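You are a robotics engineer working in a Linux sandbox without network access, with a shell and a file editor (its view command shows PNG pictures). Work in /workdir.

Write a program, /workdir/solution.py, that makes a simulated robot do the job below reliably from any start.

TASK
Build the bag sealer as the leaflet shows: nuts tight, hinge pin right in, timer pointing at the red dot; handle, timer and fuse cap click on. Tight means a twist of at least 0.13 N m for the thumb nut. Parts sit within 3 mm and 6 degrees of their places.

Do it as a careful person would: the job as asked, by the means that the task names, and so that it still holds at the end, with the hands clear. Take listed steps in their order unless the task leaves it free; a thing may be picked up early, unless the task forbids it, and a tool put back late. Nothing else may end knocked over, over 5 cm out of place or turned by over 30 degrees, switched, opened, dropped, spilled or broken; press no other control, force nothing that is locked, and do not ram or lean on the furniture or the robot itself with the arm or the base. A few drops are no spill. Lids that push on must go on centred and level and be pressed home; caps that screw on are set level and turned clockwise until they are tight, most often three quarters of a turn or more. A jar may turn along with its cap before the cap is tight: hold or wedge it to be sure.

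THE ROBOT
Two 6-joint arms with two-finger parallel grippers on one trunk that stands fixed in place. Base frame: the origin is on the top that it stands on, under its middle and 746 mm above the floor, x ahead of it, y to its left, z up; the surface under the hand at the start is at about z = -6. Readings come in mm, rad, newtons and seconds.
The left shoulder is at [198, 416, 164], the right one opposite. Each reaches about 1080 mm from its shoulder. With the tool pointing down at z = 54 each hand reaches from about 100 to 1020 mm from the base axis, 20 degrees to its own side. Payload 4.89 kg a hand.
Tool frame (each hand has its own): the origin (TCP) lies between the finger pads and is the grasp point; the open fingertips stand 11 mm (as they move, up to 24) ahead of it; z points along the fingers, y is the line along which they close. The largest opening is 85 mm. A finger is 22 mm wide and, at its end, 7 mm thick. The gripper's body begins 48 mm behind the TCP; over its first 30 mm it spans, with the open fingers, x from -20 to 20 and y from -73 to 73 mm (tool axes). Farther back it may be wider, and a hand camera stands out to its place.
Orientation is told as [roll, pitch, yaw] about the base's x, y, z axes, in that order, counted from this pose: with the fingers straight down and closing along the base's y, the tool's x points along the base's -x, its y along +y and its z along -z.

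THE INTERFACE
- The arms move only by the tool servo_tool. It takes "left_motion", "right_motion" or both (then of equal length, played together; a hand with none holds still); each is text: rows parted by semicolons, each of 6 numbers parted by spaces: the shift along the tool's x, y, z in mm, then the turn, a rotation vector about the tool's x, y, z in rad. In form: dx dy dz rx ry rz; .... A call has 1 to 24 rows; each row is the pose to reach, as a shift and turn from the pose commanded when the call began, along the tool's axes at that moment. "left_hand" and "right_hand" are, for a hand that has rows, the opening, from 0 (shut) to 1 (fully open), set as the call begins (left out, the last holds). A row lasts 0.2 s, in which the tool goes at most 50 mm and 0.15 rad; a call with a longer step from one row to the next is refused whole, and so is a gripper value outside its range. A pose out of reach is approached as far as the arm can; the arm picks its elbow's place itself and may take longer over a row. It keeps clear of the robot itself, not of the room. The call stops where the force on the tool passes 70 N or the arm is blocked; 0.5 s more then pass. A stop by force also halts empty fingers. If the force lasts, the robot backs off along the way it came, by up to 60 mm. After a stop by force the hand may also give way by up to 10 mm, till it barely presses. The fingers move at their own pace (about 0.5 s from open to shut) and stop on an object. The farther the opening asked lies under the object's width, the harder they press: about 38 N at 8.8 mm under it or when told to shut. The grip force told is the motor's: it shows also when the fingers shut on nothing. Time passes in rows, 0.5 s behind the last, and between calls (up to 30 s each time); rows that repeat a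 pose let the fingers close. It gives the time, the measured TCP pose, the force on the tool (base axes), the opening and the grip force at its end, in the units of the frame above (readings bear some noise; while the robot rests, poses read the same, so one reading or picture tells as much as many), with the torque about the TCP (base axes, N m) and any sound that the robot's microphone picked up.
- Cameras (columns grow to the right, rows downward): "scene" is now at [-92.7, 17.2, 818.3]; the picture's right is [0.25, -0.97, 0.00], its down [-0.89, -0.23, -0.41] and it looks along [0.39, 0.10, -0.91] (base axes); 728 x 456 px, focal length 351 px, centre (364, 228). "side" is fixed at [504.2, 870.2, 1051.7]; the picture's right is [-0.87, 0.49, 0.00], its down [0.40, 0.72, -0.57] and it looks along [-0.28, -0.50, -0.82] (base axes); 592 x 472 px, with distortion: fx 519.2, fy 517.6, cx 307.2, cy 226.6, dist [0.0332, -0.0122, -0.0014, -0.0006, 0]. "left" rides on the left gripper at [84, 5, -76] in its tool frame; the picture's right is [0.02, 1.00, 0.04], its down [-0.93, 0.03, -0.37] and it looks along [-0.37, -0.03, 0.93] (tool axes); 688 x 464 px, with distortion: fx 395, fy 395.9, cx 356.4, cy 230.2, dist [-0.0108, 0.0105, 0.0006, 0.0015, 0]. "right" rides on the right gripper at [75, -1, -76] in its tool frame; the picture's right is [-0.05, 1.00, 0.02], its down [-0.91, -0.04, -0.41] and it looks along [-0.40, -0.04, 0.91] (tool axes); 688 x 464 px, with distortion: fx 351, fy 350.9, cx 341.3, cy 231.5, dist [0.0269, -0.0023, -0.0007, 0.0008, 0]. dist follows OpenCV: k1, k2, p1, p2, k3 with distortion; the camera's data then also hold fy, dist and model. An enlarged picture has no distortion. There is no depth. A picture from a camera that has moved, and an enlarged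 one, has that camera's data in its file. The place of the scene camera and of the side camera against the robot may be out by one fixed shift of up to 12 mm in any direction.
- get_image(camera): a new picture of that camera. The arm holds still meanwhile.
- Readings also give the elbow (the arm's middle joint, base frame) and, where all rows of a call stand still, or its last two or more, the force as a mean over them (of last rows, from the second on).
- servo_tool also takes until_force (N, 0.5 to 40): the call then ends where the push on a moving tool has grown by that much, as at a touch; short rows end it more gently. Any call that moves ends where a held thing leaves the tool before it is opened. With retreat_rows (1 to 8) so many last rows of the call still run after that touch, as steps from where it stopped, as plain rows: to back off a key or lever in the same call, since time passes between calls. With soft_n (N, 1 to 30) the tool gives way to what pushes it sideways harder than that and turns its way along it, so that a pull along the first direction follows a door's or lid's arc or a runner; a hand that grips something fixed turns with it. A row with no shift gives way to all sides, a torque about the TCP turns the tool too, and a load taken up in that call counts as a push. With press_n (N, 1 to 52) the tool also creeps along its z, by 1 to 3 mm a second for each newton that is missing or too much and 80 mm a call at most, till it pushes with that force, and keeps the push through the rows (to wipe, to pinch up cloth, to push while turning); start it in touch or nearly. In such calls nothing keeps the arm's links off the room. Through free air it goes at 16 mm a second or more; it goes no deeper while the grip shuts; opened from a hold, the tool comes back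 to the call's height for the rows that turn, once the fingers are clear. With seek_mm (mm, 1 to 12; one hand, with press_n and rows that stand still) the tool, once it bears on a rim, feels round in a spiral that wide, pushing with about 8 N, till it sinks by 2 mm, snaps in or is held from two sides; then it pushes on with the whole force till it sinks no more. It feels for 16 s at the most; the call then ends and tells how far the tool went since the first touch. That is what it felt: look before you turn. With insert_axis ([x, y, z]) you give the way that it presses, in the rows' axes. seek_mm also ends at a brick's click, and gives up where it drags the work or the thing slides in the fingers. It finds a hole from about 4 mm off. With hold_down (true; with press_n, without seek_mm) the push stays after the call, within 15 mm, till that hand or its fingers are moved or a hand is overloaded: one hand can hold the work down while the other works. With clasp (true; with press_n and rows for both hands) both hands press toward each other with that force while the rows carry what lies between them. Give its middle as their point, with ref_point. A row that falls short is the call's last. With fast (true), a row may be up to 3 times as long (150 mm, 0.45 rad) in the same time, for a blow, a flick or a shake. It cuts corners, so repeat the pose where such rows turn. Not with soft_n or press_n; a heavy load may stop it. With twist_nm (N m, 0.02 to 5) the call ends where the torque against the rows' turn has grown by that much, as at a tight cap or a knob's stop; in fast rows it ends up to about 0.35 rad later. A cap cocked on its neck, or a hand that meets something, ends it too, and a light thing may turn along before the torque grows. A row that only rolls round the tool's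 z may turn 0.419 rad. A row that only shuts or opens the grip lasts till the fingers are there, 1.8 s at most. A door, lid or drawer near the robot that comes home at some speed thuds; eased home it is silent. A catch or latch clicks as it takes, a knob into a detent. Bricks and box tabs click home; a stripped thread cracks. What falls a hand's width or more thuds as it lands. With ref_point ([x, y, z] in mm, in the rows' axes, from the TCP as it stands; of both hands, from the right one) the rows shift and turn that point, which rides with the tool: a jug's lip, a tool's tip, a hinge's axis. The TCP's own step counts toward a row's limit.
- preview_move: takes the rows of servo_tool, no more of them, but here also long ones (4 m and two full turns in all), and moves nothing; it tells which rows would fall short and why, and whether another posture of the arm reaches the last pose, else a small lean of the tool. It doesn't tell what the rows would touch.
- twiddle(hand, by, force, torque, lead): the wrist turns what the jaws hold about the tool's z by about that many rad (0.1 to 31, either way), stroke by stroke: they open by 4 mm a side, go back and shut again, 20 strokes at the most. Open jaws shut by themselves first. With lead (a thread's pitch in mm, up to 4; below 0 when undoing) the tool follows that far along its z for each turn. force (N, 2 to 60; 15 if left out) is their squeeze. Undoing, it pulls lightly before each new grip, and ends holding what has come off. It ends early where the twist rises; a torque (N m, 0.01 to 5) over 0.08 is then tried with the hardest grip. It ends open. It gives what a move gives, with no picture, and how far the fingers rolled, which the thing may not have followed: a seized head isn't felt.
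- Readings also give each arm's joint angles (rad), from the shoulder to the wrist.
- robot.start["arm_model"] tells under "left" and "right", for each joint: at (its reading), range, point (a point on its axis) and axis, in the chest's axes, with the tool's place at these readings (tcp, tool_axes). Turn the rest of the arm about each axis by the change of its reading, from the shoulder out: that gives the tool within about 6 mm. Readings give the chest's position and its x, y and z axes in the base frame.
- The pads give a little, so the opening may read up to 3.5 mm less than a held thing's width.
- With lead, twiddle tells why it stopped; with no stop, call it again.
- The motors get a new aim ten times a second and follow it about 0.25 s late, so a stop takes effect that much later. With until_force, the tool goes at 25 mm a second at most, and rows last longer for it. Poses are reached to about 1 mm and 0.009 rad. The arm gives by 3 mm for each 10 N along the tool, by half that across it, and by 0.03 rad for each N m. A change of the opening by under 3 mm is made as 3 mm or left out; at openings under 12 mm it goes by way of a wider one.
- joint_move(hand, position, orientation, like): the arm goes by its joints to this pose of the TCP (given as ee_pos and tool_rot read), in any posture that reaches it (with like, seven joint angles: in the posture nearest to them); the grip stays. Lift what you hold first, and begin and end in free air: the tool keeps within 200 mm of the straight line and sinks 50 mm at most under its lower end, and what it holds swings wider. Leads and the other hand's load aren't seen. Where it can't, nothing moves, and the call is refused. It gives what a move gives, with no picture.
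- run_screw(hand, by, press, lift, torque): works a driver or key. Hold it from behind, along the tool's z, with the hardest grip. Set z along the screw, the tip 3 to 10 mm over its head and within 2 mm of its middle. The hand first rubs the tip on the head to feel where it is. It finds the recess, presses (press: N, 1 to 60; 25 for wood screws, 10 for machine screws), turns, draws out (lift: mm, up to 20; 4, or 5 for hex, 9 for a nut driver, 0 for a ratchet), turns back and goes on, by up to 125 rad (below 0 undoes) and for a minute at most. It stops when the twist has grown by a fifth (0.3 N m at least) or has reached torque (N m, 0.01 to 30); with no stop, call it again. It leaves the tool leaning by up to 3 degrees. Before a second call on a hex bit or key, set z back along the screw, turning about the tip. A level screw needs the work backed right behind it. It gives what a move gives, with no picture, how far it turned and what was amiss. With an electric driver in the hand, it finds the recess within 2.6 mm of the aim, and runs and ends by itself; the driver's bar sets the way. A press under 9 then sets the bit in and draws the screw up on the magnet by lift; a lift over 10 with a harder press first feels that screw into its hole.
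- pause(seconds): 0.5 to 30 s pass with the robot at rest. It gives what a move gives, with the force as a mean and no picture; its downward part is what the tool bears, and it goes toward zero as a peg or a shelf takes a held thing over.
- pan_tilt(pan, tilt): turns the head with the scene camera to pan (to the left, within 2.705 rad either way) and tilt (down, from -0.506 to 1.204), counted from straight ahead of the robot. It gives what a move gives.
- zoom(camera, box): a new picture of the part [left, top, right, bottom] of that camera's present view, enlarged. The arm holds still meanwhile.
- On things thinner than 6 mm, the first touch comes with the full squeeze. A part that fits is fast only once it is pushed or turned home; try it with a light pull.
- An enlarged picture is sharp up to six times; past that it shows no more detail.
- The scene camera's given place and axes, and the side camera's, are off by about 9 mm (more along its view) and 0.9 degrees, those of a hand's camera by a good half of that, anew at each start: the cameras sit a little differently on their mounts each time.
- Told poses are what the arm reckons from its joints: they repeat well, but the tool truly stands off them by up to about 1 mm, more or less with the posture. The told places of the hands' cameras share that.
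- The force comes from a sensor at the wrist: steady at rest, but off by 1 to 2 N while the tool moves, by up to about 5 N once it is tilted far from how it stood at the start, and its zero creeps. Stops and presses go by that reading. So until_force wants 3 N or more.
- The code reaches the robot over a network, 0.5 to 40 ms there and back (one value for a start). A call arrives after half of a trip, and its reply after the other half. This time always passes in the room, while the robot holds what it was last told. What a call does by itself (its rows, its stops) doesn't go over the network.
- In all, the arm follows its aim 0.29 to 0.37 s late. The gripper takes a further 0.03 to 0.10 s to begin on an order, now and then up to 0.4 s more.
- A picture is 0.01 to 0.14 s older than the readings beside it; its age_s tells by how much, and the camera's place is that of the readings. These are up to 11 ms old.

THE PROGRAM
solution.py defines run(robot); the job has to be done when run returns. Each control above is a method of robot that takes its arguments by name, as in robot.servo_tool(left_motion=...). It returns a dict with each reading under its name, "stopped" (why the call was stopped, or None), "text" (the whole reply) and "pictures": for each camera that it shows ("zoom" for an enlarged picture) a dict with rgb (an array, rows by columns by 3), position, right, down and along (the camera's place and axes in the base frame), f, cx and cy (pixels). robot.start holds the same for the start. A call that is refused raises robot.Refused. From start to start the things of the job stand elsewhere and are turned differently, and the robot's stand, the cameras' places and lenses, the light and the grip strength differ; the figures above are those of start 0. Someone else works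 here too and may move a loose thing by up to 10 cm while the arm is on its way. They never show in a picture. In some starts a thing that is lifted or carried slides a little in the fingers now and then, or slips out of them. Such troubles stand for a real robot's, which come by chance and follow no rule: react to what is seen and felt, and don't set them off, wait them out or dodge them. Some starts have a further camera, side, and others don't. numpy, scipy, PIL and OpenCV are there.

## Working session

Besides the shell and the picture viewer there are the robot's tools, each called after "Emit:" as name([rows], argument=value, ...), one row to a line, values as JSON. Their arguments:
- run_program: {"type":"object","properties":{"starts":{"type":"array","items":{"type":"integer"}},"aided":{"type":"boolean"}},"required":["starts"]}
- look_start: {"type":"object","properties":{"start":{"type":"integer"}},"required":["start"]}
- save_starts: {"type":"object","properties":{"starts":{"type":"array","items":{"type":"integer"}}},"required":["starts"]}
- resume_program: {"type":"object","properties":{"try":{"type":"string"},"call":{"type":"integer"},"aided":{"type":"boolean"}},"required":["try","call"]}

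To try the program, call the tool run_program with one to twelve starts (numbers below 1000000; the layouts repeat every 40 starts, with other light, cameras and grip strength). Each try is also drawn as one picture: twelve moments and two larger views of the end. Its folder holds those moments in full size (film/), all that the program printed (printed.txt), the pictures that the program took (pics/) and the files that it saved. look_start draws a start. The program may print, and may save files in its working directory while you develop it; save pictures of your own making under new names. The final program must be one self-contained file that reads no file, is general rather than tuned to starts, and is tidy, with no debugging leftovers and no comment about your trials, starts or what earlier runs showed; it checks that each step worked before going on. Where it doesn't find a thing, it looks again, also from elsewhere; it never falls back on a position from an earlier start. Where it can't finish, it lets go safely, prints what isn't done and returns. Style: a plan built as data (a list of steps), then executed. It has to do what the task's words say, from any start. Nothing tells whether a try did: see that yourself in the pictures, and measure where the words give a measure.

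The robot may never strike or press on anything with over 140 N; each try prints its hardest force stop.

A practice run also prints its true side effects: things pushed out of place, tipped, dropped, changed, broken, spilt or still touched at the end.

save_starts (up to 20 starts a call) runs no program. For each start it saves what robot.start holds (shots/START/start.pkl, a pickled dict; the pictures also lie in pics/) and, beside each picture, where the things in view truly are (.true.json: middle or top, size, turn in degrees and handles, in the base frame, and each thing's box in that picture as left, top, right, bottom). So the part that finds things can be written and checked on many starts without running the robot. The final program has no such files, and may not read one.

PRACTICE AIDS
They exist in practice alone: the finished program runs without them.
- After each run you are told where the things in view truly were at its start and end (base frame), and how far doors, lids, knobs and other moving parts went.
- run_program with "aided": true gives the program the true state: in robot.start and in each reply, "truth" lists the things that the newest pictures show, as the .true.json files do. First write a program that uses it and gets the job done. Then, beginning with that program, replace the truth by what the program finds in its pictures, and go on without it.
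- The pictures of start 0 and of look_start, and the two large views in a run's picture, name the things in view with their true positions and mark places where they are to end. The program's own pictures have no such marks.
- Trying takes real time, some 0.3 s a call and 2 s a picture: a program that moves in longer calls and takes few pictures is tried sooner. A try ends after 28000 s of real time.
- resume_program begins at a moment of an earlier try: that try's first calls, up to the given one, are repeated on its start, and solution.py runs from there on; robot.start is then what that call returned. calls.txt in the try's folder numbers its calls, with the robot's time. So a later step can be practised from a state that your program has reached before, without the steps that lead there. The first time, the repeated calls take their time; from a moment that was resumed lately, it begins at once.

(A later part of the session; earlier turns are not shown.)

Emit:
run_program(starts=[486,488,497,471,472,473,474,475,476,477,478,479])

```text
start 486: the program ran to its end; ended at 1834 s after 977 calls; force stops 0; side effects: none; picture: runs/025_start486/film.png
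truly, at the start (base frame, mm): sealer body middle [343.0, -105.0, 42.0], turned -146.0 degrees; insulating bar middle [388.0, -361.0, 13.0], turned -174.0 degrees; heating strip middle [332.0, 121.0, 10.0], turned 32.0 degrees; non-stick cover middle [386.0, -437.0, 10.0], turned 6.0 degrees; clamp strip middle [314.0, 203.0, 10.0], turned 19.0 degrees; clamp strip middle [325.0, 170.0, 10.0], turned -160.0 degrees; ceramic fuse middle [296.0, 230.0, 15.0], turned -60.0 degrees; pressure arm middle [391.0, -525.0, 25.0], turned 6.0 degrees; hinge pin middle [430.0, 277.0, 7.0], turned -75.0 degrees; thumb nut middle [196.0, 224.0, 6.0], turned 97.0 degrees; thumb nut middle [243.0, 340.0, -1.0], turned 12.0 degrees; thumb nut middle [340.0, 268.0, 6.0], turned 120.0 degrees; thumb nut middle [252.0, 294.0, 6.0], turned 169.0 degrees; fuse cap middle [144.0, 187.0, 3.0], turned -62.0 degrees; timer knob middle [136.0, 304.0, 4.0], turned 115.0 degrees; arm handle middle [514.0, 369.0, 7.0], turned 16.0 degrees
truly, at the end (base frame, mm): sealer body middle [343.0, -104.0, 42.0], turned -146.0 degrees; insulating bar middle [374.0, -106.0, 47.0], turned -146.0 degrees; heating strip middle [374.0, -107.0, 55.0], turned 34.0 degrees; non-stick cover middle [374.0, -107.0, 52.0], turned 34.0 degrees; clamp strip middle [388.0, -127.0, 52.0], turned 34.0 degrees; clamp strip middle [360.0, -86.0, 52.0], turned -146.0 degrees; ceramic fuse middle [423.0, 2.0, 64.0], turned -35.0 degrees; pressure arm middle [358.0, -118.0, 78.0], turned -146.0 degrees; hinge pin middle [249.0, -184.0, 76.0], turned -146.0 degrees; thumb nut middle [330.0, -166.0, 61.0], turned 159.0 degrees; thumb nut middle [445.0, -89.0, 61.0], turned -43.0 degrees; thumb nut middle [418.0, -48.0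, 61.0], turned 129.0 degrees; thumb nut middle [303.0, -125.0, 61.0], turned -178.0 degrees; fuse cap middle [423.0, 2.0, 72.0], turned 13.0 degrees; timer knob middle [342.0, -58.0, 58.0], turned -145.0 degrees; arm handle middle [448.0, -58.0, 103.0], turned -119.0 degrees
thumb nut: it is no longer where it was seen
The bag sealer is built.

start 488: the program ran to its end; ended at 1723 s after 987 calls; force stops 0; side effects: none; picture: runs/025_start488/film.png
truly, at the start (base frame, mm): sealer body middle [353.0, -52.0, 50.0], turned 168.0 degrees; insulating bar middle [278.0, -251.0, 22.0], turned 18.0 degrees; heating strip middle [372.0, 217.0, 19.0], turned 5.0 degrees; non-stick cover middle [302.0, -326.0, 19.0], turned 18.0 degrees; clamp strip middle [369.0, 306.0, 19.0], turned -170.0 degrees; clamp strip middle [372.0, 254.0, 19.0], turned 1.0 degrees; ceramic fuse middle [363.0, 344.0, 24.0], turned 39.0 degrees; pressure arm middle [347.0, -414.0, 30.0], turned -175.0 degrees; hinge pin middle [506.0, 332.0, 15.0], turned -92.0 degrees; thumb nut middle [239.0, 268.0, 14.0], turned 79.0 degrees; thumb nut middle [298.0, 407.0, 14.0], turned 41.0 degrees; thumb nut middle [321.0, 332.0, 14.0], turned -112.0 degrees; thumb nut middle [347.0, 369.0, 14.0], turned 2.0 degrees; fuse cap middle [199.0, 415.0, 9.0], turned -91.0 degrees; timer knob middle [518.0, 396.0, 17.0], turned -129.0 degrees; arm handle middle [510.0, 260.0, 24.0], turned -106.0 degrees
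truly, at the end (base frame, mm): sealer body middle [352.0, -51.0, 50.0], turned 168.0 degrees; insulating bar middle [373.0, -75.0, 56.0], turned -12.0 degrees; heating strip middle [373.0, -76.0, 64.0], turned -12.0 degrees; non-stick cover middle [373.0, -75.0, 61.0], turned -11.0 degrees; clamp strip middle [368.0, -101.0, 61.0], turned 168.0 degrees; clamp strip middle [378.0, -51.0, 61.0], turned -12.0 degrees; ceramic fuse middle [486.0, -34.0, 73.0], turned 45.0 degrees; pressure arm middle [354.0, -72.0, 86.0], turned 168.0 degrees; hinge pin middle [230.0, -41.0, 85.0], turned 169.0 degrees; thumb nut middle [446.0, -65.0, 70.0], turned -10.0 degrees; thumb nut middle [436.0, -114.0, 70.0], turned -133.0 degrees; thumb nut middle [300.0, -86.0, 70.0], turned -4.0 degrees; thumb nut middle [310.0, -38.0, 70.0], turned -151.0 degrees; fuse cap middle [485.0, -34.0, 81.0], turned 64.0 degrees; timer knob middle [384.0, -18.0, 67.0], turned 170.0 degrees; arm handle middle [461.0, -95.0, 112.0], turned -136.0 degrees
insulating bar: it has slipped out of the fingers
The bag sealer is built.

start 497: the program ran to its end; ended at 1851 s after 1039 calls; force stops 0; side effects: none; picture: runs/025_start497/film.png
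truly, at the start (base frame, mm): sealer body middle [289.0, -4.0, 48.0], turned -47.0 degrees; insulating bar middle [340.0, -216.0, 21.0], turned -163.0 degrees; heating strip middle [307.0, 206.0, 18.0], turned 7.0 degrees; non-stick cover middle [356.0, -289.0, 18.0], turned 22.0 degrees; clamp strip middle [296.0, 293.0, 18.0], turned 172.0 degrees; clamp strip middle [303.0, 248.0, 18.0], turned -175.0 degrees; ceramic fuse middle [293.0, 324.0, 23.0], turned 68.0 degrees; pressure arm middle [408.0, -415.0, 20.0], turned 29.0 degrees; hinge pin middle [420.0, 329.0, 15.0], turned -86.0 degrees; thumb nut middle [190.0, 347.0, 14.0], turned 35.0 degrees; thumb nut middle [156.0, 375.0, 14.0], turned 145.0 degrees; thumb nut middle [223.0, 344.0, 14.0], turned 137.0 degrees; thumb nut middle [295.0, 405.0, 14.0], turned -96.0 degrees; fuse cap middle [168.0, 297.0, 19.0], turned 57.0 degrees; timer knob middle [434.0, 284.0, 17.0], turned 99.0 degrees; arm handle middle [256.0, 372.0, 23.0], turned -78.0 degrees
truly, at the end (base frame, mm): sealer body middle [287.0, -5.0, 48.0], turned -46.0 degrees; insulating bar middle [285.0, 25.0, 53.0], turned 133.0 degrees; heating strip middle [285.0, 25.0, 61.0], turned -46.0 degrees; non-stick cover middle [285.0, 25.0, 58.0], turned 134.0 degrees; clamp strip middle [302.0, 41.0, 58.0], turned 134.0 degrees; clamp strip middle [268.0, 9.0, 58.0], turned 133.0 degrees; ceramic fuse middle [176.0, 53.0, 69.0], turned 30.0 degrees; pressure arm middle [298.0, 11.0, 82.0], turned -46.0 degrees; hinge pin middle [377.0, -79.0, 81.0], turned -47.0 degrees; thumb nut middle [347.0, -6.0, 66.0], turned -120.0 degrees; thumb nut middle [313.0, -39.0, 66.0], turned 158.0 degrees; thumb nut middle [223.0, 56.0, 66.0], turned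 -31.0 degrees; thumb nut middle [257.0, 88.0, 66.0], turned -82.0 degrees; fuse cap middle [175.0, 53.0, 76.0], turned 94.0 degrees; timer knob middle [245.0, -13.0, 63.0], turned -47.0 degrees; arm handle middle [227.0, 85.0, 106.0], turned -86.0 degrees
The bag sealer is built.

start 471: the program ran to its end; ended at 1808 s after 988 calls; force stops 0; side effects: none; picture: runs/025_start471/film.png
truly, at the start (base frame, mm): sealer body middle [264.0, -165.0, 44.0], turned 108.0 degrees; insulating bar middle [310.0, -400.0, 17.0], turned 28.0 degrees; heating strip middle [304.0, 54.0, 14.0], turned -163.0 degrees; non-stick cover middle [347.0, -481.0, 14.0], turned 29.0 degrees; clamp strip middle [288.0, 140.0, 14.0], turned -150.0 degrees; clamp strip middle [299.0, 101.0, 14.0], turned 24.0 degrees; ceramic fuse middle [259.0, 169.0, 19.0], turned 37.0 degrees; pressure arm middle [385.0, -557.0, 28.0], turned 29.0 degrees; hinge pin middle [400.0, 202.0, 10.0], turned -75.0 degrees; thumb nut middle [181.0, 157.0, 9.0], turned -171.0 degrees; thumb nut middle [173.0, 201.0, 9.0], turned 87.0 degrees; thumb nut middle [216.0, 188.0, 9.0], turned -82.0 degrees; thumb nut middle [226.0, 267.0, 1.0], turned 121.0 degrees; fuse cap middle [315.0, 210.0, 15.0], turned -168.0 degrees; timer knob middle [110.0, 244.0, 4.0], turned 119.0 degrees; arm handle middle [428.0, 277.0, 10.0], turned -169.0 degrees
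truly, at the end (base frame, mm): sealer body middle [264.0, -164.0, 44.0], turned 107.0 degrees; insulating bar middle [253.0, -193.0, 49.0], turned 107.0 degrees; heating strip middle [253.0, -192.0, 57.0], turned -73.0 degrees; non-stick cover middle [253.0, -192.0, 54.0], turned 107.0 degrees; clamp strip middle [230.0, -199.0, 54.0], turned -73.0 degrees; clamp strip middle [275.0, -185.0, 54.0], turned 107.0 degrees; ceramic fuse middle [339.0, -267.0, 65.0], turned 29.0 degrees; pressure arm middle [248.0, -175.0, 78.0], turned 108.0 degrees; hinge pin middle [216.0, -57.0, 77.0], turned 107.0 degrees; thumb nut middle [295.0, -248.0, 63.0], turned 2.0 degrees; thumb nut middle [255.0, -122.0, 63.0], turned -88.0 degrees; thumb nut middle [210.0, -136.0, 63.0], turned 150.0 degrees; thumb nut middle [250.0, -262.0, 63.0], turned 20.0 degrees; fuse cap middle [339.0, -267.0, 73.0], turned 167.0 degrees; timer knob middle [306.0, -176.0, 59.0], turned 108.0 degrees; arm handle middle [279.0, -274.0, 103.0], turned 135.0 degrees
thumb nut: the fingers closed to 6.8 mm, not to 16.5
thumb nut: it is no longer where it was seen
The bag sealer is built.

start 472: the program ran to its end; ended at 1872 s after 931 calls; force stops 0; side effects: none; picture: runs/025_start472/film.png
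truly, at the start (base frame, mm): sealer body middle [266.0, -126.0, 49.0], turned 71.0 degrees; insulating bar middle [376.0, -342.0, 22.0], turned -175.0 degrees; heating strip middle [344.0, 78.0, 18.0], turned -176.0 degrees; non-stick cover middle [413.0, -417.0, 18.0], turned 15.0 degrees; clamp strip middle [340.0, 163.0, 19.0], turned 3.0 degrees; clamp strip middle [340.0, 120.0, 19.0], turned -170.0 degrees; ceramic fuse middle [339.0, 224.0, 24.0], turned -158.0 degrees; pressure arm middle [459.0, -520.0, 29.0], turned 179.0 degrees; hinge pin middle [464.0, 207.0, 15.0], turned -85.0 degrees; thumb nut middle [158.0, 195.0, 5.0], turned 166.0 degrees; thumb nut middle [161.0, 271.0, 5.0], turned 57.0 degrees; thumb nut middle [225.0, 175.0, 14.0], turned 112.0 degrees; thumb nut middle [239.0, 321.0, 5.0], turned 85.0 degrees; fuse cap middle [494.0, 97.0, 20.0], turned 41.0 degrees; timer knob middle [225.0, 254.0, 17.0], turned -174.0 degrees; arm handle middle [455.0, 279.0, 24.0], turned -88.0 degrees
truly, at the end (base frame, mm): sealer body middle [264.0, -125.0, 49.0], turned 71.0 degrees; insulating bar middle [238.0, -142.0, 55.0], turned -109.0 degrees; heating strip middle [238.0, -141.0, 63.0], turned -109.0 degrees; non-stick cover middle [237.0, -142.0, 59.0], turned 71.0 degrees; clamp strip middle [215.0, -134.0, 60.0], turned 71.0 degrees; clamp strip middle [260.0, -150.0, 60.0], turned -109.0 degrees; ceramic fuse middle [265.0, -256.0, 71.0], turned 172.0 degrees; pressure arm middle [244.0, -123.0, 85.0], turned 71.0 degrees; hinge pin middle [288.0, -7.0, 83.0], turned 71.0 degrees; thumb nut middle [237.0, -70.0, 68.0], turned 76.0 degrees; thumb nut middle [282.0, -86.0, 68.0], turned -36.0 degrees; thumb nut middle [239.0,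 -214.0, 68.0], turned 53.0 degrees; thumb nut middle [193.0, -198.0, 68.0], turned -106.0 degrees; fuse cap middle [264.0, -256.0, 79.0], turned 87.0 degrees; timer knob middle [292.0, -160.0, 65.0], turned 71.0 degrees; arm handle middle [210.0, -225.0, 110.0], turned -130.0 degrees
thumb nut: the fingers met something beside it
The bag sealer is built.

start 473: the program ran to its end; ended at 2136 s after 1093 calls; force stops 0; side effects: none; picture: runs/025_start473/film.png
truly, at the start (base frame, mm): sealer body middle [365.0, 12.0, 48.0], turned 11.0 degrees; insulating bar middle [329.0, -238.0, 20.0], turned 1.0 degrees; heating strip middle [359.0, 246.0, 16.0], turned 7.0 degrees; non-stick cover middle [315.0, -317.0, 16.0], turned -9.0 degrees; clamp strip middle [340.0, 334.0, 17.0], turned -178.0 degrees; clamp strip middle [354.0, 291.0, 17.0], turned 2.0 degrees; ceramic fuse middle [327.0, 371.0, 22.0], turned -127.0 degrees; pressure arm middle [374.0, -208.0, 19.0], turned 171.0 degrees; hinge pin middle [467.0, 391.0, 13.0], turned -79.0 degrees; thumb nut middle [234.0, 381.0, 12.0], turned 85.0 degrees; thumb nut middle [221.0, 425.0, 12.0], turned 13.0 degrees; thumb nut middle [395.0, 374.0, 12.0], turned 64.0 degrees; thumb nut middle [294.0, 414.0, 12.0], turned -84.0 degrees; fuse cap middle [268.0, 184.0, 9.0], turned -69.0 degrees; timer knob middle [231.0, 280.0, 15.0], turned -176.0 degrees; arm handle middle [424.0, 434.0, 22.0], turned -102.0 degrees
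truly, at the end (base frame, mm): sealer body middle [365.0, 12.0, 48.0], turned 11.0 degrees; insulating bar middle [337.0, 26.0, 54.0], turned 11.0 degrees; heating strip middle [337.0, 26.0, 62.0], turned 11.0 degrees; non-stick cover middle [336.0, 27.0, 59.0], turned 11.0 degrees; clamp strip middle [332.0, 51.0, 59.0], turned -169.0 degrees; clamp strip middle [341.0, 2.0, 59.0], turned 11.0 degrees; ceramic fuse middle [249.0, -56.0, 71.0], turned -178.0 degrees; pressure arm middle [357.0, 30.0, 84.0], turned 12.0 degrees; hinge pin middle [483.0, 50.0, 83.0], turned 12.0 degrees; thumb nut middle [273.0, -11.0, 68.0], turned -147.0 degrees; thumb nut middle [264.0, 37.0, 68.0], turned 134.0 degrees; thumb nut middle [400.0, 64.0, 68.0], turned -19.0 degrees; thumb nut middle [410.0, 15.0, 68.0], turned 51.0 degrees; fuse cap middle [248.0, -56.0, 78.0], turned -71.0 degrees; timer knob middle [348.0, -31.0, 65.0], turned 12.0 degrees; arm handle middle [249.0, 8.0, 110.0], turned 87.0 degrees
thumb nut: the fingers met something beside it
fuse cap: it is no longer where it was seen
hinge pin: it has swung in the fingers
hinge pin: it has swung in the fingers
hinge pin: it bears 23 mm short of its seat
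hinge pin: it is no longer where it was seen
hinge pin: it has swung in the fingers
hinge pin: it bears 24 mm short of its seat
hinge pin: it bears 24 mm short of its seat
hinge pin: it is no longer where it was seen
The bag sealer is built.

start 474: the program ran to its end; ended at 1931 s after 994 calls; force stops 0; side effects: none; picture: runs/025_start474/film.png
truly, at the start (base frame, mm): sealer body middle [327.0, -222.0, 48.0], turned -9.0 degrees; insulating bar middle [292.0, -428.0, 21.0], turned 170.0 degrees; heating strip middle [358.0, 29.0, 17.0], turned 9.0 degrees; non-stick cover middle [311.0, -499.0, 17.0], turned -5.0 degrees; clamp strip middle [353.0, 115.0, 18.0], turned 7.0 degrees; clamp strip middle [353.0, 73.0, 18.0], turned -172.0 degrees; ceramic fuse middle [355.0, 165.0, 22.0], turned 137.0 degrees; pressure arm middle [292.0, -599.0, 30.0], turned -11.0 degrees; hinge pin middle [474.0, 168.0, 14.0], turned -82.0 degrees; thumb nut middle [228.0, 170.0, 13.0], turned 85.0 degrees; thumb nut middle [204.0, 214.0, 13.0], turned -15.0 degrees; thumb nut middle [411.0, 190.0, 13.0], turned 121.0 degrees; thumb nut middle [261.0, 179.0, 13.0], turned 136.0 degrees; fuse cap middle [423.0, 237.0, 19.0], turned -44.0 degrees; timer knob middle [490.0, 89.0, 16.0], turned -93.0 degrees; arm handle middle [497.0, 249.0, 22.0], turned -57.0 degrees
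truly, at the end (base frame, mm): sealer body middle [327.0, -221.0, 48.0], turned -9.0 degrees; insulating bar middle [306.0, -198.0, 54.0], turned 171.0 degrees; heating strip middle [306.0, -198.0, 62.0], turned -9.0 degrees; non-stick cover middle [306.0, -198.0, 58.0], turned -9.0 degrees; clamp strip middle [309.0, -174.0, 59.0], turned -9.0 degrees; clamp strip middle [302.0, -222.0, 59.0], turned 171.0 degrees; ceramic fuse middle [197.0, -243.0, 71.0], turned -99.0 degrees; pressure arm middle [326.0, -200.0, 84.0], turned -9.0 degrees; hinge pin middle [448.0, -225.0, 82.0], turned -10.0 degrees; thumb nut middle [234.0, -211.0, 68.0], turned 126.0 degrees; thumb nut middle [242.0, -163.0, 68.0], turned 97.0 degrees; thumb nut middle [377.0, -184.0, 68.0], turned 56.0 degrees; thumb nut middle [369.0, -232.0, 68.0], turned 123.0 degrees; fuse cap middle [197.0, -244.0, 78.0], turned 5.0 degrees; timer knob middle [297.0, -254.0, 64.0], turned -9.0 degrees; arm handle middle [220.0, -183.0, 109.0], turned -7.0 degrees
thumb nut: the fingers closed to 8.4 mm, not to 17.0
thumb nut: it is no longer where it was seen
The bag sealer is built.

start 475: the program ran to its end; ended at 1935 s after 1034 calls; force stops 0; side effects: none; picture: runs/025_start475/film.png
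truly, at the start (base frame, mm): sealer body middle [297.0, -107.0, 42.0], turned -178.0 degrees; insulating bar middle [327.0, -305.0, 15.0], turned -176.0 degrees; heating strip middle [391.0, 89.0, 11.0], turned -6.0 degrees; non-stick cover middle [333.0, -373.0, 11.0], turned 11.0 degrees; clamp strip middle [375.0, 179.0, 12.0], turned -168.0 degrees; clamp strip middle [385.0, 135.0, 12.0], turned -175.0 degrees; ceramic fuse middle [350.0, 235.0, 16.0], turned 63.0 degrees; pressure arm middle [303.0, -546.0, 2.0], turned -165.0 degrees; hinge pin middle [503.0, 226.0, 8.0], turned -82.0 degrees; thumb nut middle [246.0, 228.0, 7.0], turned -27.0 degrees; thumb nut middle [228.0, 274.0, 7.0], turned -7.0 degrees; thumb nut middle [277.0, 268.0, 7.0], turned 59.0 degrees; thumb nut middle [374.0, 331.0, -2.0], turned 73.0 degrees; fuse cap middle [499.0, 121.0, 13.0], turned 148.0 degrees; timer knob middle [398.0, 287.0, 10.0], turned 70.0 degrees; arm handle middle [443.0, 337.0, 8.0], turned 47.0 degrees
truly, at the end (base frame, mm): sealer body middle [297.0, -107.0, 42.0], turned -178.0 degrees; insulating bar middle [322.0, -125.0, 47.0], turned -178.0 degrees; heating strip middle [322.0, -125.0, 55.0], turned 2.0 degrees; non-stick cover middle [322.0, -126.0, 52.0], turned 2.0 degrees; clamp strip middle [322.0, -150.0, 52.0], turned -178.0 degrees; clamp strip middle [320.0, -101.0, 52.0], turned -178.0 degrees; ceramic fuse middle [419.0, -61.0, 64.0], turned 49.0 degrees; pressure arm middle [303.0, -126.0, 77.0], turned -179.0 degrees; hinge pin middle [179.0, -125.0, 76.0], turned -179.0 degrees; thumb nut middle [388.0, -99.0, 61.0], turned 73.0 degrees; thumb nut middle [254.0, -103.0, 61.0], turned -149.0 degrees; thumb nut middle [255.0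, -151.0, 61.0], turned -148.0 degrees; thumb nut middle [389.0, -147.0, 61.0], turned -177.0 degrees; fuse cap middle [418.0, -61.0, 71.0], turned 10.0 degrees; timer knob middle [320.0, -69.0, 58.0], turned -179.0 degrees; arm handle middle [409.0, -124.0, 102.0], turned 106.0 degrees
The bag sealer is built.

start 476: the program ran to its end; ended at 1602 s after 917 calls; force stops 0; side effects: none; picture: runs/025_start476/film.png
truly, at the start (base frame, mm): sealer body middle [335.0, -19.0, 45.0], turned -167.0 degrees; insulating bar middle [280.0, -201.0, 19.0], turned 168.0 degrees; heating strip middle [369.0, 223.0, 16.0], turned 179.0 degrees; non-stick cover middle [291.0, -267.0, 16.0], turned -10.0 degrees; clamp strip middle [370.0, 303.0, 16.0], turned -4.0 degrees; clamp strip middle [372.0, 258.0, 16.0], turned 174.0 degrees; ceramic fuse middle [364.0, 334.0, 21.0], turned 31.0 degrees; pressure arm middle [288.0, -406.0, 18.0], turned -13.0 degrees; hinge pin middle [500.0, 330.0, 12.0], turned -92.0 degrees; thumb nut middle [210.0, 395.0, 3.0], turned -132.0 degrees; thumb nut middle [297.0, 386.0, 11.0], turned -132.0 degrees; thumb nut middle [327.0, 358.0, 11.0], turned 164.0 degrees; thumb nut middle [362.0, 450.0, 3.0], turned 23.0 degrees; fuse cap middle [435.0, 395.0, 17.0], turned 40.0 degrees; timer knob middle [249.0, 424.0, 14.0], turned -77.0 degrees; arm handle middle [501.0, 199.0, 21.0], turned -53.0 degrees
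truly, at the end (base frame, mm): sealer body middle [335.0, -20.0, 45.0], turned -166.0 degrees; insulating bar middle [362.0, -32.0, 50.0], turned -166.0 degrees; heating strip middle [361.0, -32.0, 58.0], turned -166.0 degrees; non-stick cover middle [361.0, -33.0, 55.0], turned 13.0 degrees; clamp strip middle [367.0, -55.0, 55.0], turned 13.0 degrees; clamp strip middle [356.0, -10.0, 55.0], turned -166.0 degrees; ceramic fuse middle [440.0, 47.0, 66.0], turned 3.0 degrees; pressure arm middle [344.0, -37.0, 79.0], turned -166.0 degrees; hinge pin middle [227.0, -60.0, 78.0], turned -166.0 degrees; thumb nut middle [293.0, -25.0, 64.0], turned 120.0 degrees; thumb nut middle [304.0, -70.0, 64.0], turned 135.0 degrees; thumb nut middle [419.0, 5.0, 64.0], turned 134.0 degrees; thumb nut middle [430.0, -40.0, 64.0], turned 15.0 degrees; fuse cap middle [440.0, 47.0, 73.0], turned 75.0 degrees; timer knob middle [348.0, 20.0, 60.0], turned -166.0 degrees; arm handle middle [443.0, -13.0, 103.0], turned -20.0 degrees
The bag sealer is built.

start 477: the program ran to its end; ended at 2323 s after 1082 calls; force stops 0; side effects: none; picture: runs/025_start477/film.png
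truly, at the start (base frame, mm): sealer body middle [240.0, 61.0, 43.0], turned 136.0 degrees; insulating bar middle [189.0, -131.0, 16.0], turned 161.0 degrees; heating strip middle [324.0, 253.0, 12.0], turned 168.0 degrees; non-stick cover middle [190.0, -201.0, 12.0], turned -17.0 degrees; clamp strip middle [332.0, 339.0, 13.0], turned 168.0 degrees; clamp strip middle [326.0, 295.0, 13.0], turned 175.0 degrees; ceramic fuse middle [321.0, 381.0, 18.0], turned -155.0 degrees; pressure arm middle [160.0, -284.0, 27.0], turned -17.0 degrees; hinge pin middle [464.0, 359.0, 9.0], turned -97.0 degrees; thumb nut middle [201.0, 355.0, 8.0], turned 160.0 degrees; thumb nut middle [169.0, 397.0, -1.0], turned 177.0 degrees; thumb nut middle [276.0, 379.0, 8.0], turned 86.0 degrees; thumb nut middle [292.0, 414.0, 8.0], turned 83.0 degrees; fuse cap middle [453.0, 420.0, 14.0], turned -179.0 degrees; timer knob middle [357.0, 482.0, 2.0], turned 89.0 degrees; arm handle middle [465.0, 282.0, 18.0], turned -131.0 degrees
truly, at the end (base frame, mm): sealer body middle [239.0, 59.0, 43.0], turned 136.0 degrees; insulating bar middle [243.0, 28.0, 49.0], turned 136.0 degrees; heating strip middle [243.0, 28.0, 57.0], turned 136.0 degrees; non-stick cover middle [243.0, 27.0, 54.0], turned -44.0 degrees; clamp strip middle [225.0, 10.0, 54.0], turned 136.0 degrees; clamp strip middle [260.0, 45.0, 54.0], turned 136.0 degrees; ceramic fuse middle [358.0, 3.0, 65.0], turned 169.0 degrees; pressure arm middle [229.0, 41.0, 79.0], turned 136.0 degrees; hinge pin middle [143.0, 132.0, 78.0], turned 136.0 degrees; thumb nut middle [309.0, -2.0, 63.0], turned 11.0 degrees; thumb nut middle [211.0, 93.0, 63.0], turned -11.0 degrees; thumb nut middle [177.0, 58.0, 63.0], turned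 -24.0 degrees; thumb nut middle [275.0, -37.0, 63.0], turned -94.0 degrees; fuse cap middle [358.0, 3.0, 73.0], turned -140.0 degrees; timer knob middle [283.0, 69.0, 59.0], turned 136.0 degrees; arm handle middle [306.0, -34.0, 104.0], turned -77.0 degrees
thumb nut: the fingers closed to 8.4 mm, not to 17.0
thumb nut: it is no longer where it was seen
thumb nut: it has slipped out of the fingers
thumb nut: the fingers met something beside it
The bag sealer is built.

start 478: the program ran to its end; ended at 1801 s after 942 calls; force stops 0; side effects: none; picture: runs/025_start478/film.png
truly, at the start (base frame, mm): sealer body middle [323.0, -183.0, 46.0], turned -29.0 degrees; insulating bar middle [318.0, -387.0, 18.0], turned 175.0 degrees; heating strip middle [317.0, 86.0, 15.0], turned -170.0 degrees; non-stick cover middle [307.0, -458.0, 15.0], turned 1.0 degrees; clamp strip middle [301.0, 173.0, 15.0], turned 12.0 degrees; clamp strip middle [311.0, 128.0, 15.0], turned -168.0 degrees; ceramic fuse middle [286.0, 206.0, 20.0], turned -107.0 degrees; pressure arm middle [271.0, -573.0, 26.0], turned -174.0 degrees; hinge pin middle [425.0, 230.0, 11.0], turned -80.0 degrees; thumb nut middle [164.0, 223.0, 10.0], turned 7.0 degrees; thumb nut middle [187.0, 257.0, 10.0], turned -77.0 degrees; thumb nut middle [252.0, 235.0, 10.0], turned 64.0 degrees; thumb nut middle [294.0, 286.0, 10.0], turned -141.0 degrees; fuse cap middle [165.0, 174.0, 16.0], turned 16.0 degrees; timer knob middle [473.0, 63.0, 4.0], turned 42.0 degrees; arm handle middle [454.0, 133.0, 20.0], turned 85.0 degrees
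truly, at the end (base frame, mm): sealer body middle [323.0, -182.0, 46.0], turned -29.0 degrees; insulating bar middle [311.0, -153.0, 52.0], turned 151.0 degrees; heating strip middle [311.0, -153.0, 60.0], turned 151.0 degrees; non-stick cover middle [311.0, -152.0, 56.0], turned -29.0 degrees; clamp strip middle [323.0, -131.0, 57.0], turned -29.0 degrees; clamp strip middle [299.0, -174.0, 57.0], turned 151.0 degrees; ceramic fuse middle [192.0, -159.0, 68.0], turned -108.0 degrees; pressure arm middle [329.0, -162.0, 82.0], turned -29.0 degrees; hinge pin middle [436.0, -228.0, 81.0], turned -29.0 degrees; thumb nut middle [239.0, -141.0, 66.0], turned -29.0 degrees; thumb nut middle [359.0, -208.0, 66.0], turned 169.0 degrees; thumb nut middle [383.0, -165.0, 66.0], turned -88.0 degrees; thumb nut middle [263.0, -98.0, 66.0], turned 4.0 degrees; fuse cap middle [192.0, -159.0, 77.0], turned 132.0 degrees; timer knob middle [283.0, -204.0, 62.0], turned -29.0 degrees; arm handle middle [234.0, -109.0, 108.0], turned 80.0 degrees
The bag sealer is built.

start 479: the program ran to its end; ended at 1934 s after 1068 calls; force stops 0; side effects: none; picture: runs/025_start479/film.png
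truly, at the start (base frame, mm): sealer body middle [379.0, -111.0, 46.0], turned 44.0 degrees; insulating bar middle [366.0, -355.0, 19.0], turned 10.0 degrees; heating strip middle [304.0, 67.0, 16.0], turned -162.0 degrees; non-stick cover middle [379.0, -429.0, 16.0], turned 10.0 degrees; clamp strip middle [283.0, 146.0, 17.0], turned 18.0 degrees; clamp strip middle [296.0, 104.0, 17.0], turned -158.0 degrees; pressure arm middle [390.0, -514.0, 31.0], turned 10.0 degrees; hinge pin middle [398.0, 213.0, 13.0], turned -76.0 degrees; thumb nut middle [140.0, 86.0, 3.0], turned 152.0 degrees; thumb nut middle [174.0, 234.0, 12.0], turned -48.0 degrees; thumb nut middle [189.0, 196.0, 12.0], turned 116.0 degrees; thumb nut middle [193.0, 247.0, 12.0], turned -162.0 degrees; fuse cap middle [472.0, 141.0, 8.0], turned -75.0 degrees; timer knob middle [104.0, 247.0, 6.0], turned -40.0 degrees; arm handle middle [379.0, 315.0, 13.0], turned 7.0 degrees; leaflet middle [657.0, -73.0, 130.0], turned -76.0 degrees
truly, at the end (base frame, mm): sealer body middle [378.0, -110.0, 46.0], turned 44.0 degrees; insulating bar middle [348.0, -113.0, 52.0], turned 44.0 degrees; heating strip middle [348.0, -112.0, 60.0], turned -136.0 degrees; non-stick cover middle [348.0, -113.0, 56.0], turned 44.0 degrees; clamp strip middle [331.0, -95.0, 57.0], turned 44.0 degrees; clamp strip middle [365.0, -130.0, 57.0], turned -136.0 degrees; ceramic fuse middle [320.0, -225.0, 68.0], turned 132.0 degrees; pressure arm middle [362.0, -99.0, 81.0], turned 44.0 degrees; hinge pin middle [452.0, -18.0, 80.0], turned 44.0 degrees; thumb nut middle [317.0, -176.0, 65.0], turned 175.0 degrees; thumb nut middle [283.0, -142.0, 65.0], turned -99.0 degrees; thumb nut middle [379.0, -49.0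, 65.0], turned -2.0 degrees; thumb nut middle [412.0, -83.0, 65.0], turned 118.0 degrees; fuse cap middle [320.0, -224.0, 75.0], turned 165.0 degrees; timer knob middle [387.0, -153.0, 62.0], turned 44.0 degrees; arm handle middle [287.0, -172.0, 106.0], turned -20.0 degrees
clamp strip: it has slipped out of the fingers
clamp strip: it bears 15 mm short of its seat
fuse cap: the fingers met something beside it
The bag sealer is built.
```

```bash
cd /workdir; ls runs/025_start486 dev | head -120; cat dev/sv.py; cat src/l_secure.py
```

```text
dev:
cal1.pkl
cal18.pkl
cal6.pkl
cal9.pkl
dbg.py
ed.py
env.py
ex13.pkl
fake.py
kin.py
lg.sh
lib0.py
meas.py
mk.sh
mont.py
pm.py
rs.py
st.py
sv.py
t10.py
t11.py
t12.py
t13.py
t14.py
t15.py
t16.py
t2.py
t20.py
t21.py
t22.py
t23.py
t24.py
t25.py
t26.py
t27.py
t28.py
t29.py
t3.py
t30.py
t31.py
t32.py
t33.py
t34.py
t35.py
t36.py
t37.py
t38.py
t39.py
t4.py
t40.py
t41.py
t42.py
t43.py
t44.py
t45.py
t46.py
t47.py
t48.py
t49.py
t5.py
t50.py
t51.py
t52.py
t53.py
t54.py
t55.py
t56.py
t57.py
t58.py
t59.py
t6.py
t60.py
t7.py
t8.py
t9.py
truth.py
x_fine.py
x_full.py
x_gather.py
x_phys.py
x_phys2.py
x_survey.py

runs/025_start486:
calls.txt
film
film.png
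log.txt
meta.pkl
pics
printed.txt
solution.py
exec(open('/workdir/dev/env.py').read()); exec(open('/workdir/dev/fake.py').read())
log=lambda *a:None
RUNS=['010_start24','010_start7']+[f'011_start{s}' for s in (3,5,6,7,11,14,17,28)]+sorted(os.path.basename(d) for d in glob.glob('/workdir/runs/012_*'))
def survey(run,tag='survey'):
    m=loadrun(run); s=int(run.split('start')[1]); r=Fake(s%40); rig=Rig.__new__(Rig); rig.robot=r; rig.now=r.now; rig.lenses=m['lenses']; rig.table=m['table']; rig.leaflet=m['leaflet']; rig.mounts={}; rig.dice=np.random.default_rng(0)
    for x in m['meta']:
        if x['cam'] in HANDS and x['cam'] not in rig.mounts: rig.mounts[x['cam']]=inverse(inverse(x['base'])@x['tool'])@told_pose(loadpic(x['file']))
    bench=Bench(rig,m['body'],m['scale']); V=[]
    for x in m['meta']:
        if x['tag']==tag and x['cam'] in HANDS:
            rig.now=x['now']; h=x['cam']
            V.append(View(loadpic(x['file']),rig.lenses[h],[(finger_shape(rig.gap(k),0.8),rig.pose(k)) for k in HANDS],np.vstack([rig.bulk(OTHER[h]),rig.balls(h)[:TRUNK_BALLS]]))); V[-1].meta=x
    for v in V:
        if v.focal[0]<600: v.lens.greys.append(np.median(warmth(sample(v.rgb,v.project(apply(v.meta['tool'],[(11,s*45.5,z) for s in (-1,1) for z in range(-16,6,3)])))+0.0)))
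    return m,bench,V
def true_pose(bench,t):
    n=t['name']; k=bench.kinds[n]; H={'timer knob':18,'fuse cap':24}.get(n)
    return level(t['centre'],np.radians(t['yaw']))@shift(z=-(H*bench.scale/2 if H else k.shape.middle[2]))
# ---------------------------------------------------------------- making a part fast

def reach(bench, part, poses, gap, turns=(0,)):
    """Bring a hand to 25 mm over the handiest of these tool poses, from which it must be free to make the turns."""
    rig, things = bench.rig, bench.things(but=part)
    options = []
    for hand, pose in itertools.product(HANDS, poses):
        work = [pose @ turn(angle * EZ) for angle in turns]
        cost = posture_cost(rig, hand, work) + crowding_cost(clearance(apply(raised(pose, 1), hand_points(gap)), things))
        if cost < np.inf:
            options.append((cost + 3 * np.abs(joints_for(hand, pose) - rig.joints(hand)).max() + 4 * (hand != part.hand), hand, work))
    if not options:
        raise Trouble("neither hand can get at it on the body")
    _, part.hand, work = min(options, key=lambda option: option[0])
    here, over = rig.pose(part.hand), raised(work[0], 25)
    if norm(offset(here, over) * (1, 1, 0, 60, 60, 20)) < 15:
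        rig.make_way(OTHER[part.hand], rig.sweep(part.hand, [over, *work]))
        rig.move(part.hand, over, gap, settle=2)
    else:
        rig.travel(part.hand, over, gap, then=work)
    return work[0]


def press(bench, part, point, force, done=lambda height: False):
    """Press straight down on the point with shut fingers; tells how high over it they bear."""
    rig = bench.rig
    pose = reach(bench, part, [tool_pose(point + tip_depth(0) * EZ, yaw_of(bench.body) + yaw) for yaw in np.arange(12) * PI / 6], 0)

    def height():
        return rig.pose(part.hand)[2, 3] - pose[2, 3]

    rig.land(part.hand, raised(pose, 25), point, (0.4, 0.4, 2, 0.01, 0.01, 0.1))
    rig.push(part.hand, -28 * EZ, 6, 3.0)
    rig.bear(part.hand, -EZ, force, lambda: height() < -3 or done(height()))
    borne = height()
    log("PRESS", force, borne, rig.clicks)  # DEV
    rig.move(part.hand, raised(pose, 32), stride=16)
    return borne


def require(bench, part, holds, complaint):
    """A part that does not sit as it should counts as loose again, to be taken off and set anew."""
    if not holds:
        bench.put(part, bench.pose(part), "table")
        raise Trouble(complaint)


def bed(bench, part, step):
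    """See that a long part lies flat in its place; where there is doubt, press its ends down and feel their height."""
    aside, high, _ = inspect(bench, part, step)
    if aside > 2 or high > 1.3 or part.kind.shape.limp:
        require(bench, part, aside < 6, f"it lies {aside:.0f} mm beside its place")
        ends = apply(bench.seat(step), bench.scale * np.array(step.top) * [(1, 1, 1), (-1, 1, 1)])
        high = max(press(bench, part, end, 10) for end in ends)
        require(bench, part, high < 1.6, f"an end stands {high:.1f} mm high")
        aside, high, _ = inspect(bench, part, step)
        require(bench, part, aside < 3 and (high < 3 or not part.kind.shape.limp), f"it lies {aside:.1f} mm aside and {high:.1f} mm high")


def screw(bench, part, step):
    """Run the nut down its stud till the twist tells that it is tight."""
    rig, width = bench.rig, part.kind.grasps[0].width
    aside, high, _ = inspect(bench, part, step, step.bears + 2)
    require(bench, part, aside < 2.5 and high < step.bears + 3, "it does not sit on its stud")
    place = apply(bench.seat(step), (0, 0, 4.2 + tip_depth(width)))
    pose = reach(bench, part, [tool_pose(place, yaw) for yaw in np.arange(24) * PI / 12], opened(width, 10), np.linspace(0, 2.7, 7))
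    for _ in range(8):
        rolled = rig.joints(part.hand)[5] - joints_for(part.hand, pose)[5]
        if abs(rolled) > 2.5:
            rig.move(part.hand, pose @ mirrored(part.hand, turn(rolled / 2 * EZ)))
        rig.land(part.hand, pose, place_of(bench.seat(step)), (0.35, 0.35, 0.6, 0.006, 0.006, 0.1))
        reply = rig.call("twiddle", hand=part.hand, by=10.4, force=20, torque=NUT_TORQUE, lead=0.8)
        rig.aims[part.hand] = rig.pose(part.hand)
        log("TW", reply["stopped"], rig.joints(part.hand)[5])  # DEV
        if reply["stopped"] or "\nstopped" in reply["text"]:
            break
    rig.grip(part.hand, opened(width, 12))
    rig.move(part.hand, raised(rig.aims[part.hand], 35), stride=12)
    high = inspect(bench, part, step)[1]
    if "torque asked" not in reply["text"] or high > 2:
        raise Trouble(f"it is not tight, and stands {high:.1f} mm high")


def sink(bench, part, step):
    """Press the fuse down into its holder."""
    aside, high, angles = inspect(bench, part, step, step.bears + 2)
    require(bench, part, aside < 2.5 and norm(angles) < 0.2, "it does not stand in its holder")
    top = apply(bench.seat(step), bench.scale * np.array(step.top))
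    for force in (36, 48, 56):
        high = press(bench, part, top, force, lambda height: height < 0.5)
        bench.put(part, raised(bench.seat(step), high))
        if high < 1.5:
            return
    log("FUSE HIGH", high)  # DEV


def click(bench, part, step):
    """Press the part on till it clicks."""
    rig = bench.rig
    aside, high, angles = inspect(bench, part, step, step.bears + 2)
    if rig.clicks <= 0 or high > 1.5:
        require(bench, part, aside < 2.5 and norm(angles[:2]) < 0.2 and abs(angles[2]) < 0.06, "it is not set on straight")
        top = apply(bench.seat(step), bench.scale * np.array(step.top))
        press(bench, part, top, 60, lambda height: rig.clicks > 0 and height < 1.2)
        aside, high, angles = inspect(bench, part, step)
    if rig.clicks <= 0 or high > 2:
        raise Trouble(f"it has not clicked on, and stands {high:.1f} mm high")
    require(bench, part, aside < 2.5 and norm(angles) < 0.09, "it has clicked on askew")


def drive(bench, part, step):
    """Push the pin right in with the side of the shut fingers."""
    rig = bench.rig
    aside, out, _ = inspect(bench, part, step, step.safe)
    require(bench, part, aside < 3, "it does not stick in its hole")
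    if out > 0.8:
        seat = bench.seat(step)
        place = apply(seat, bench.scale * np.array(step.top) + (0, 0, 11 + out + 5)) + (tip_depth(0) - 7) * EZ
        yaw = np.arctan2(seat[1, 2], seat[0, 2])
        pose = reach(bench, part, [tool_pose(place, yaw), tool_pose(place, yaw + PI)], 0)
        rig.move(part.hand, pose, stride=12)
        rig.push(part.hand, -(out + 7) * seat[:3, 2], 5, 1.0)
        rig.follow(part.hand, [pose, raised(pose, 35)])
        out = inspect(bench, part, step)[1]
    if out > 1.5:
        raise Trouble(f"it stands {out:.1f} mm out")
```

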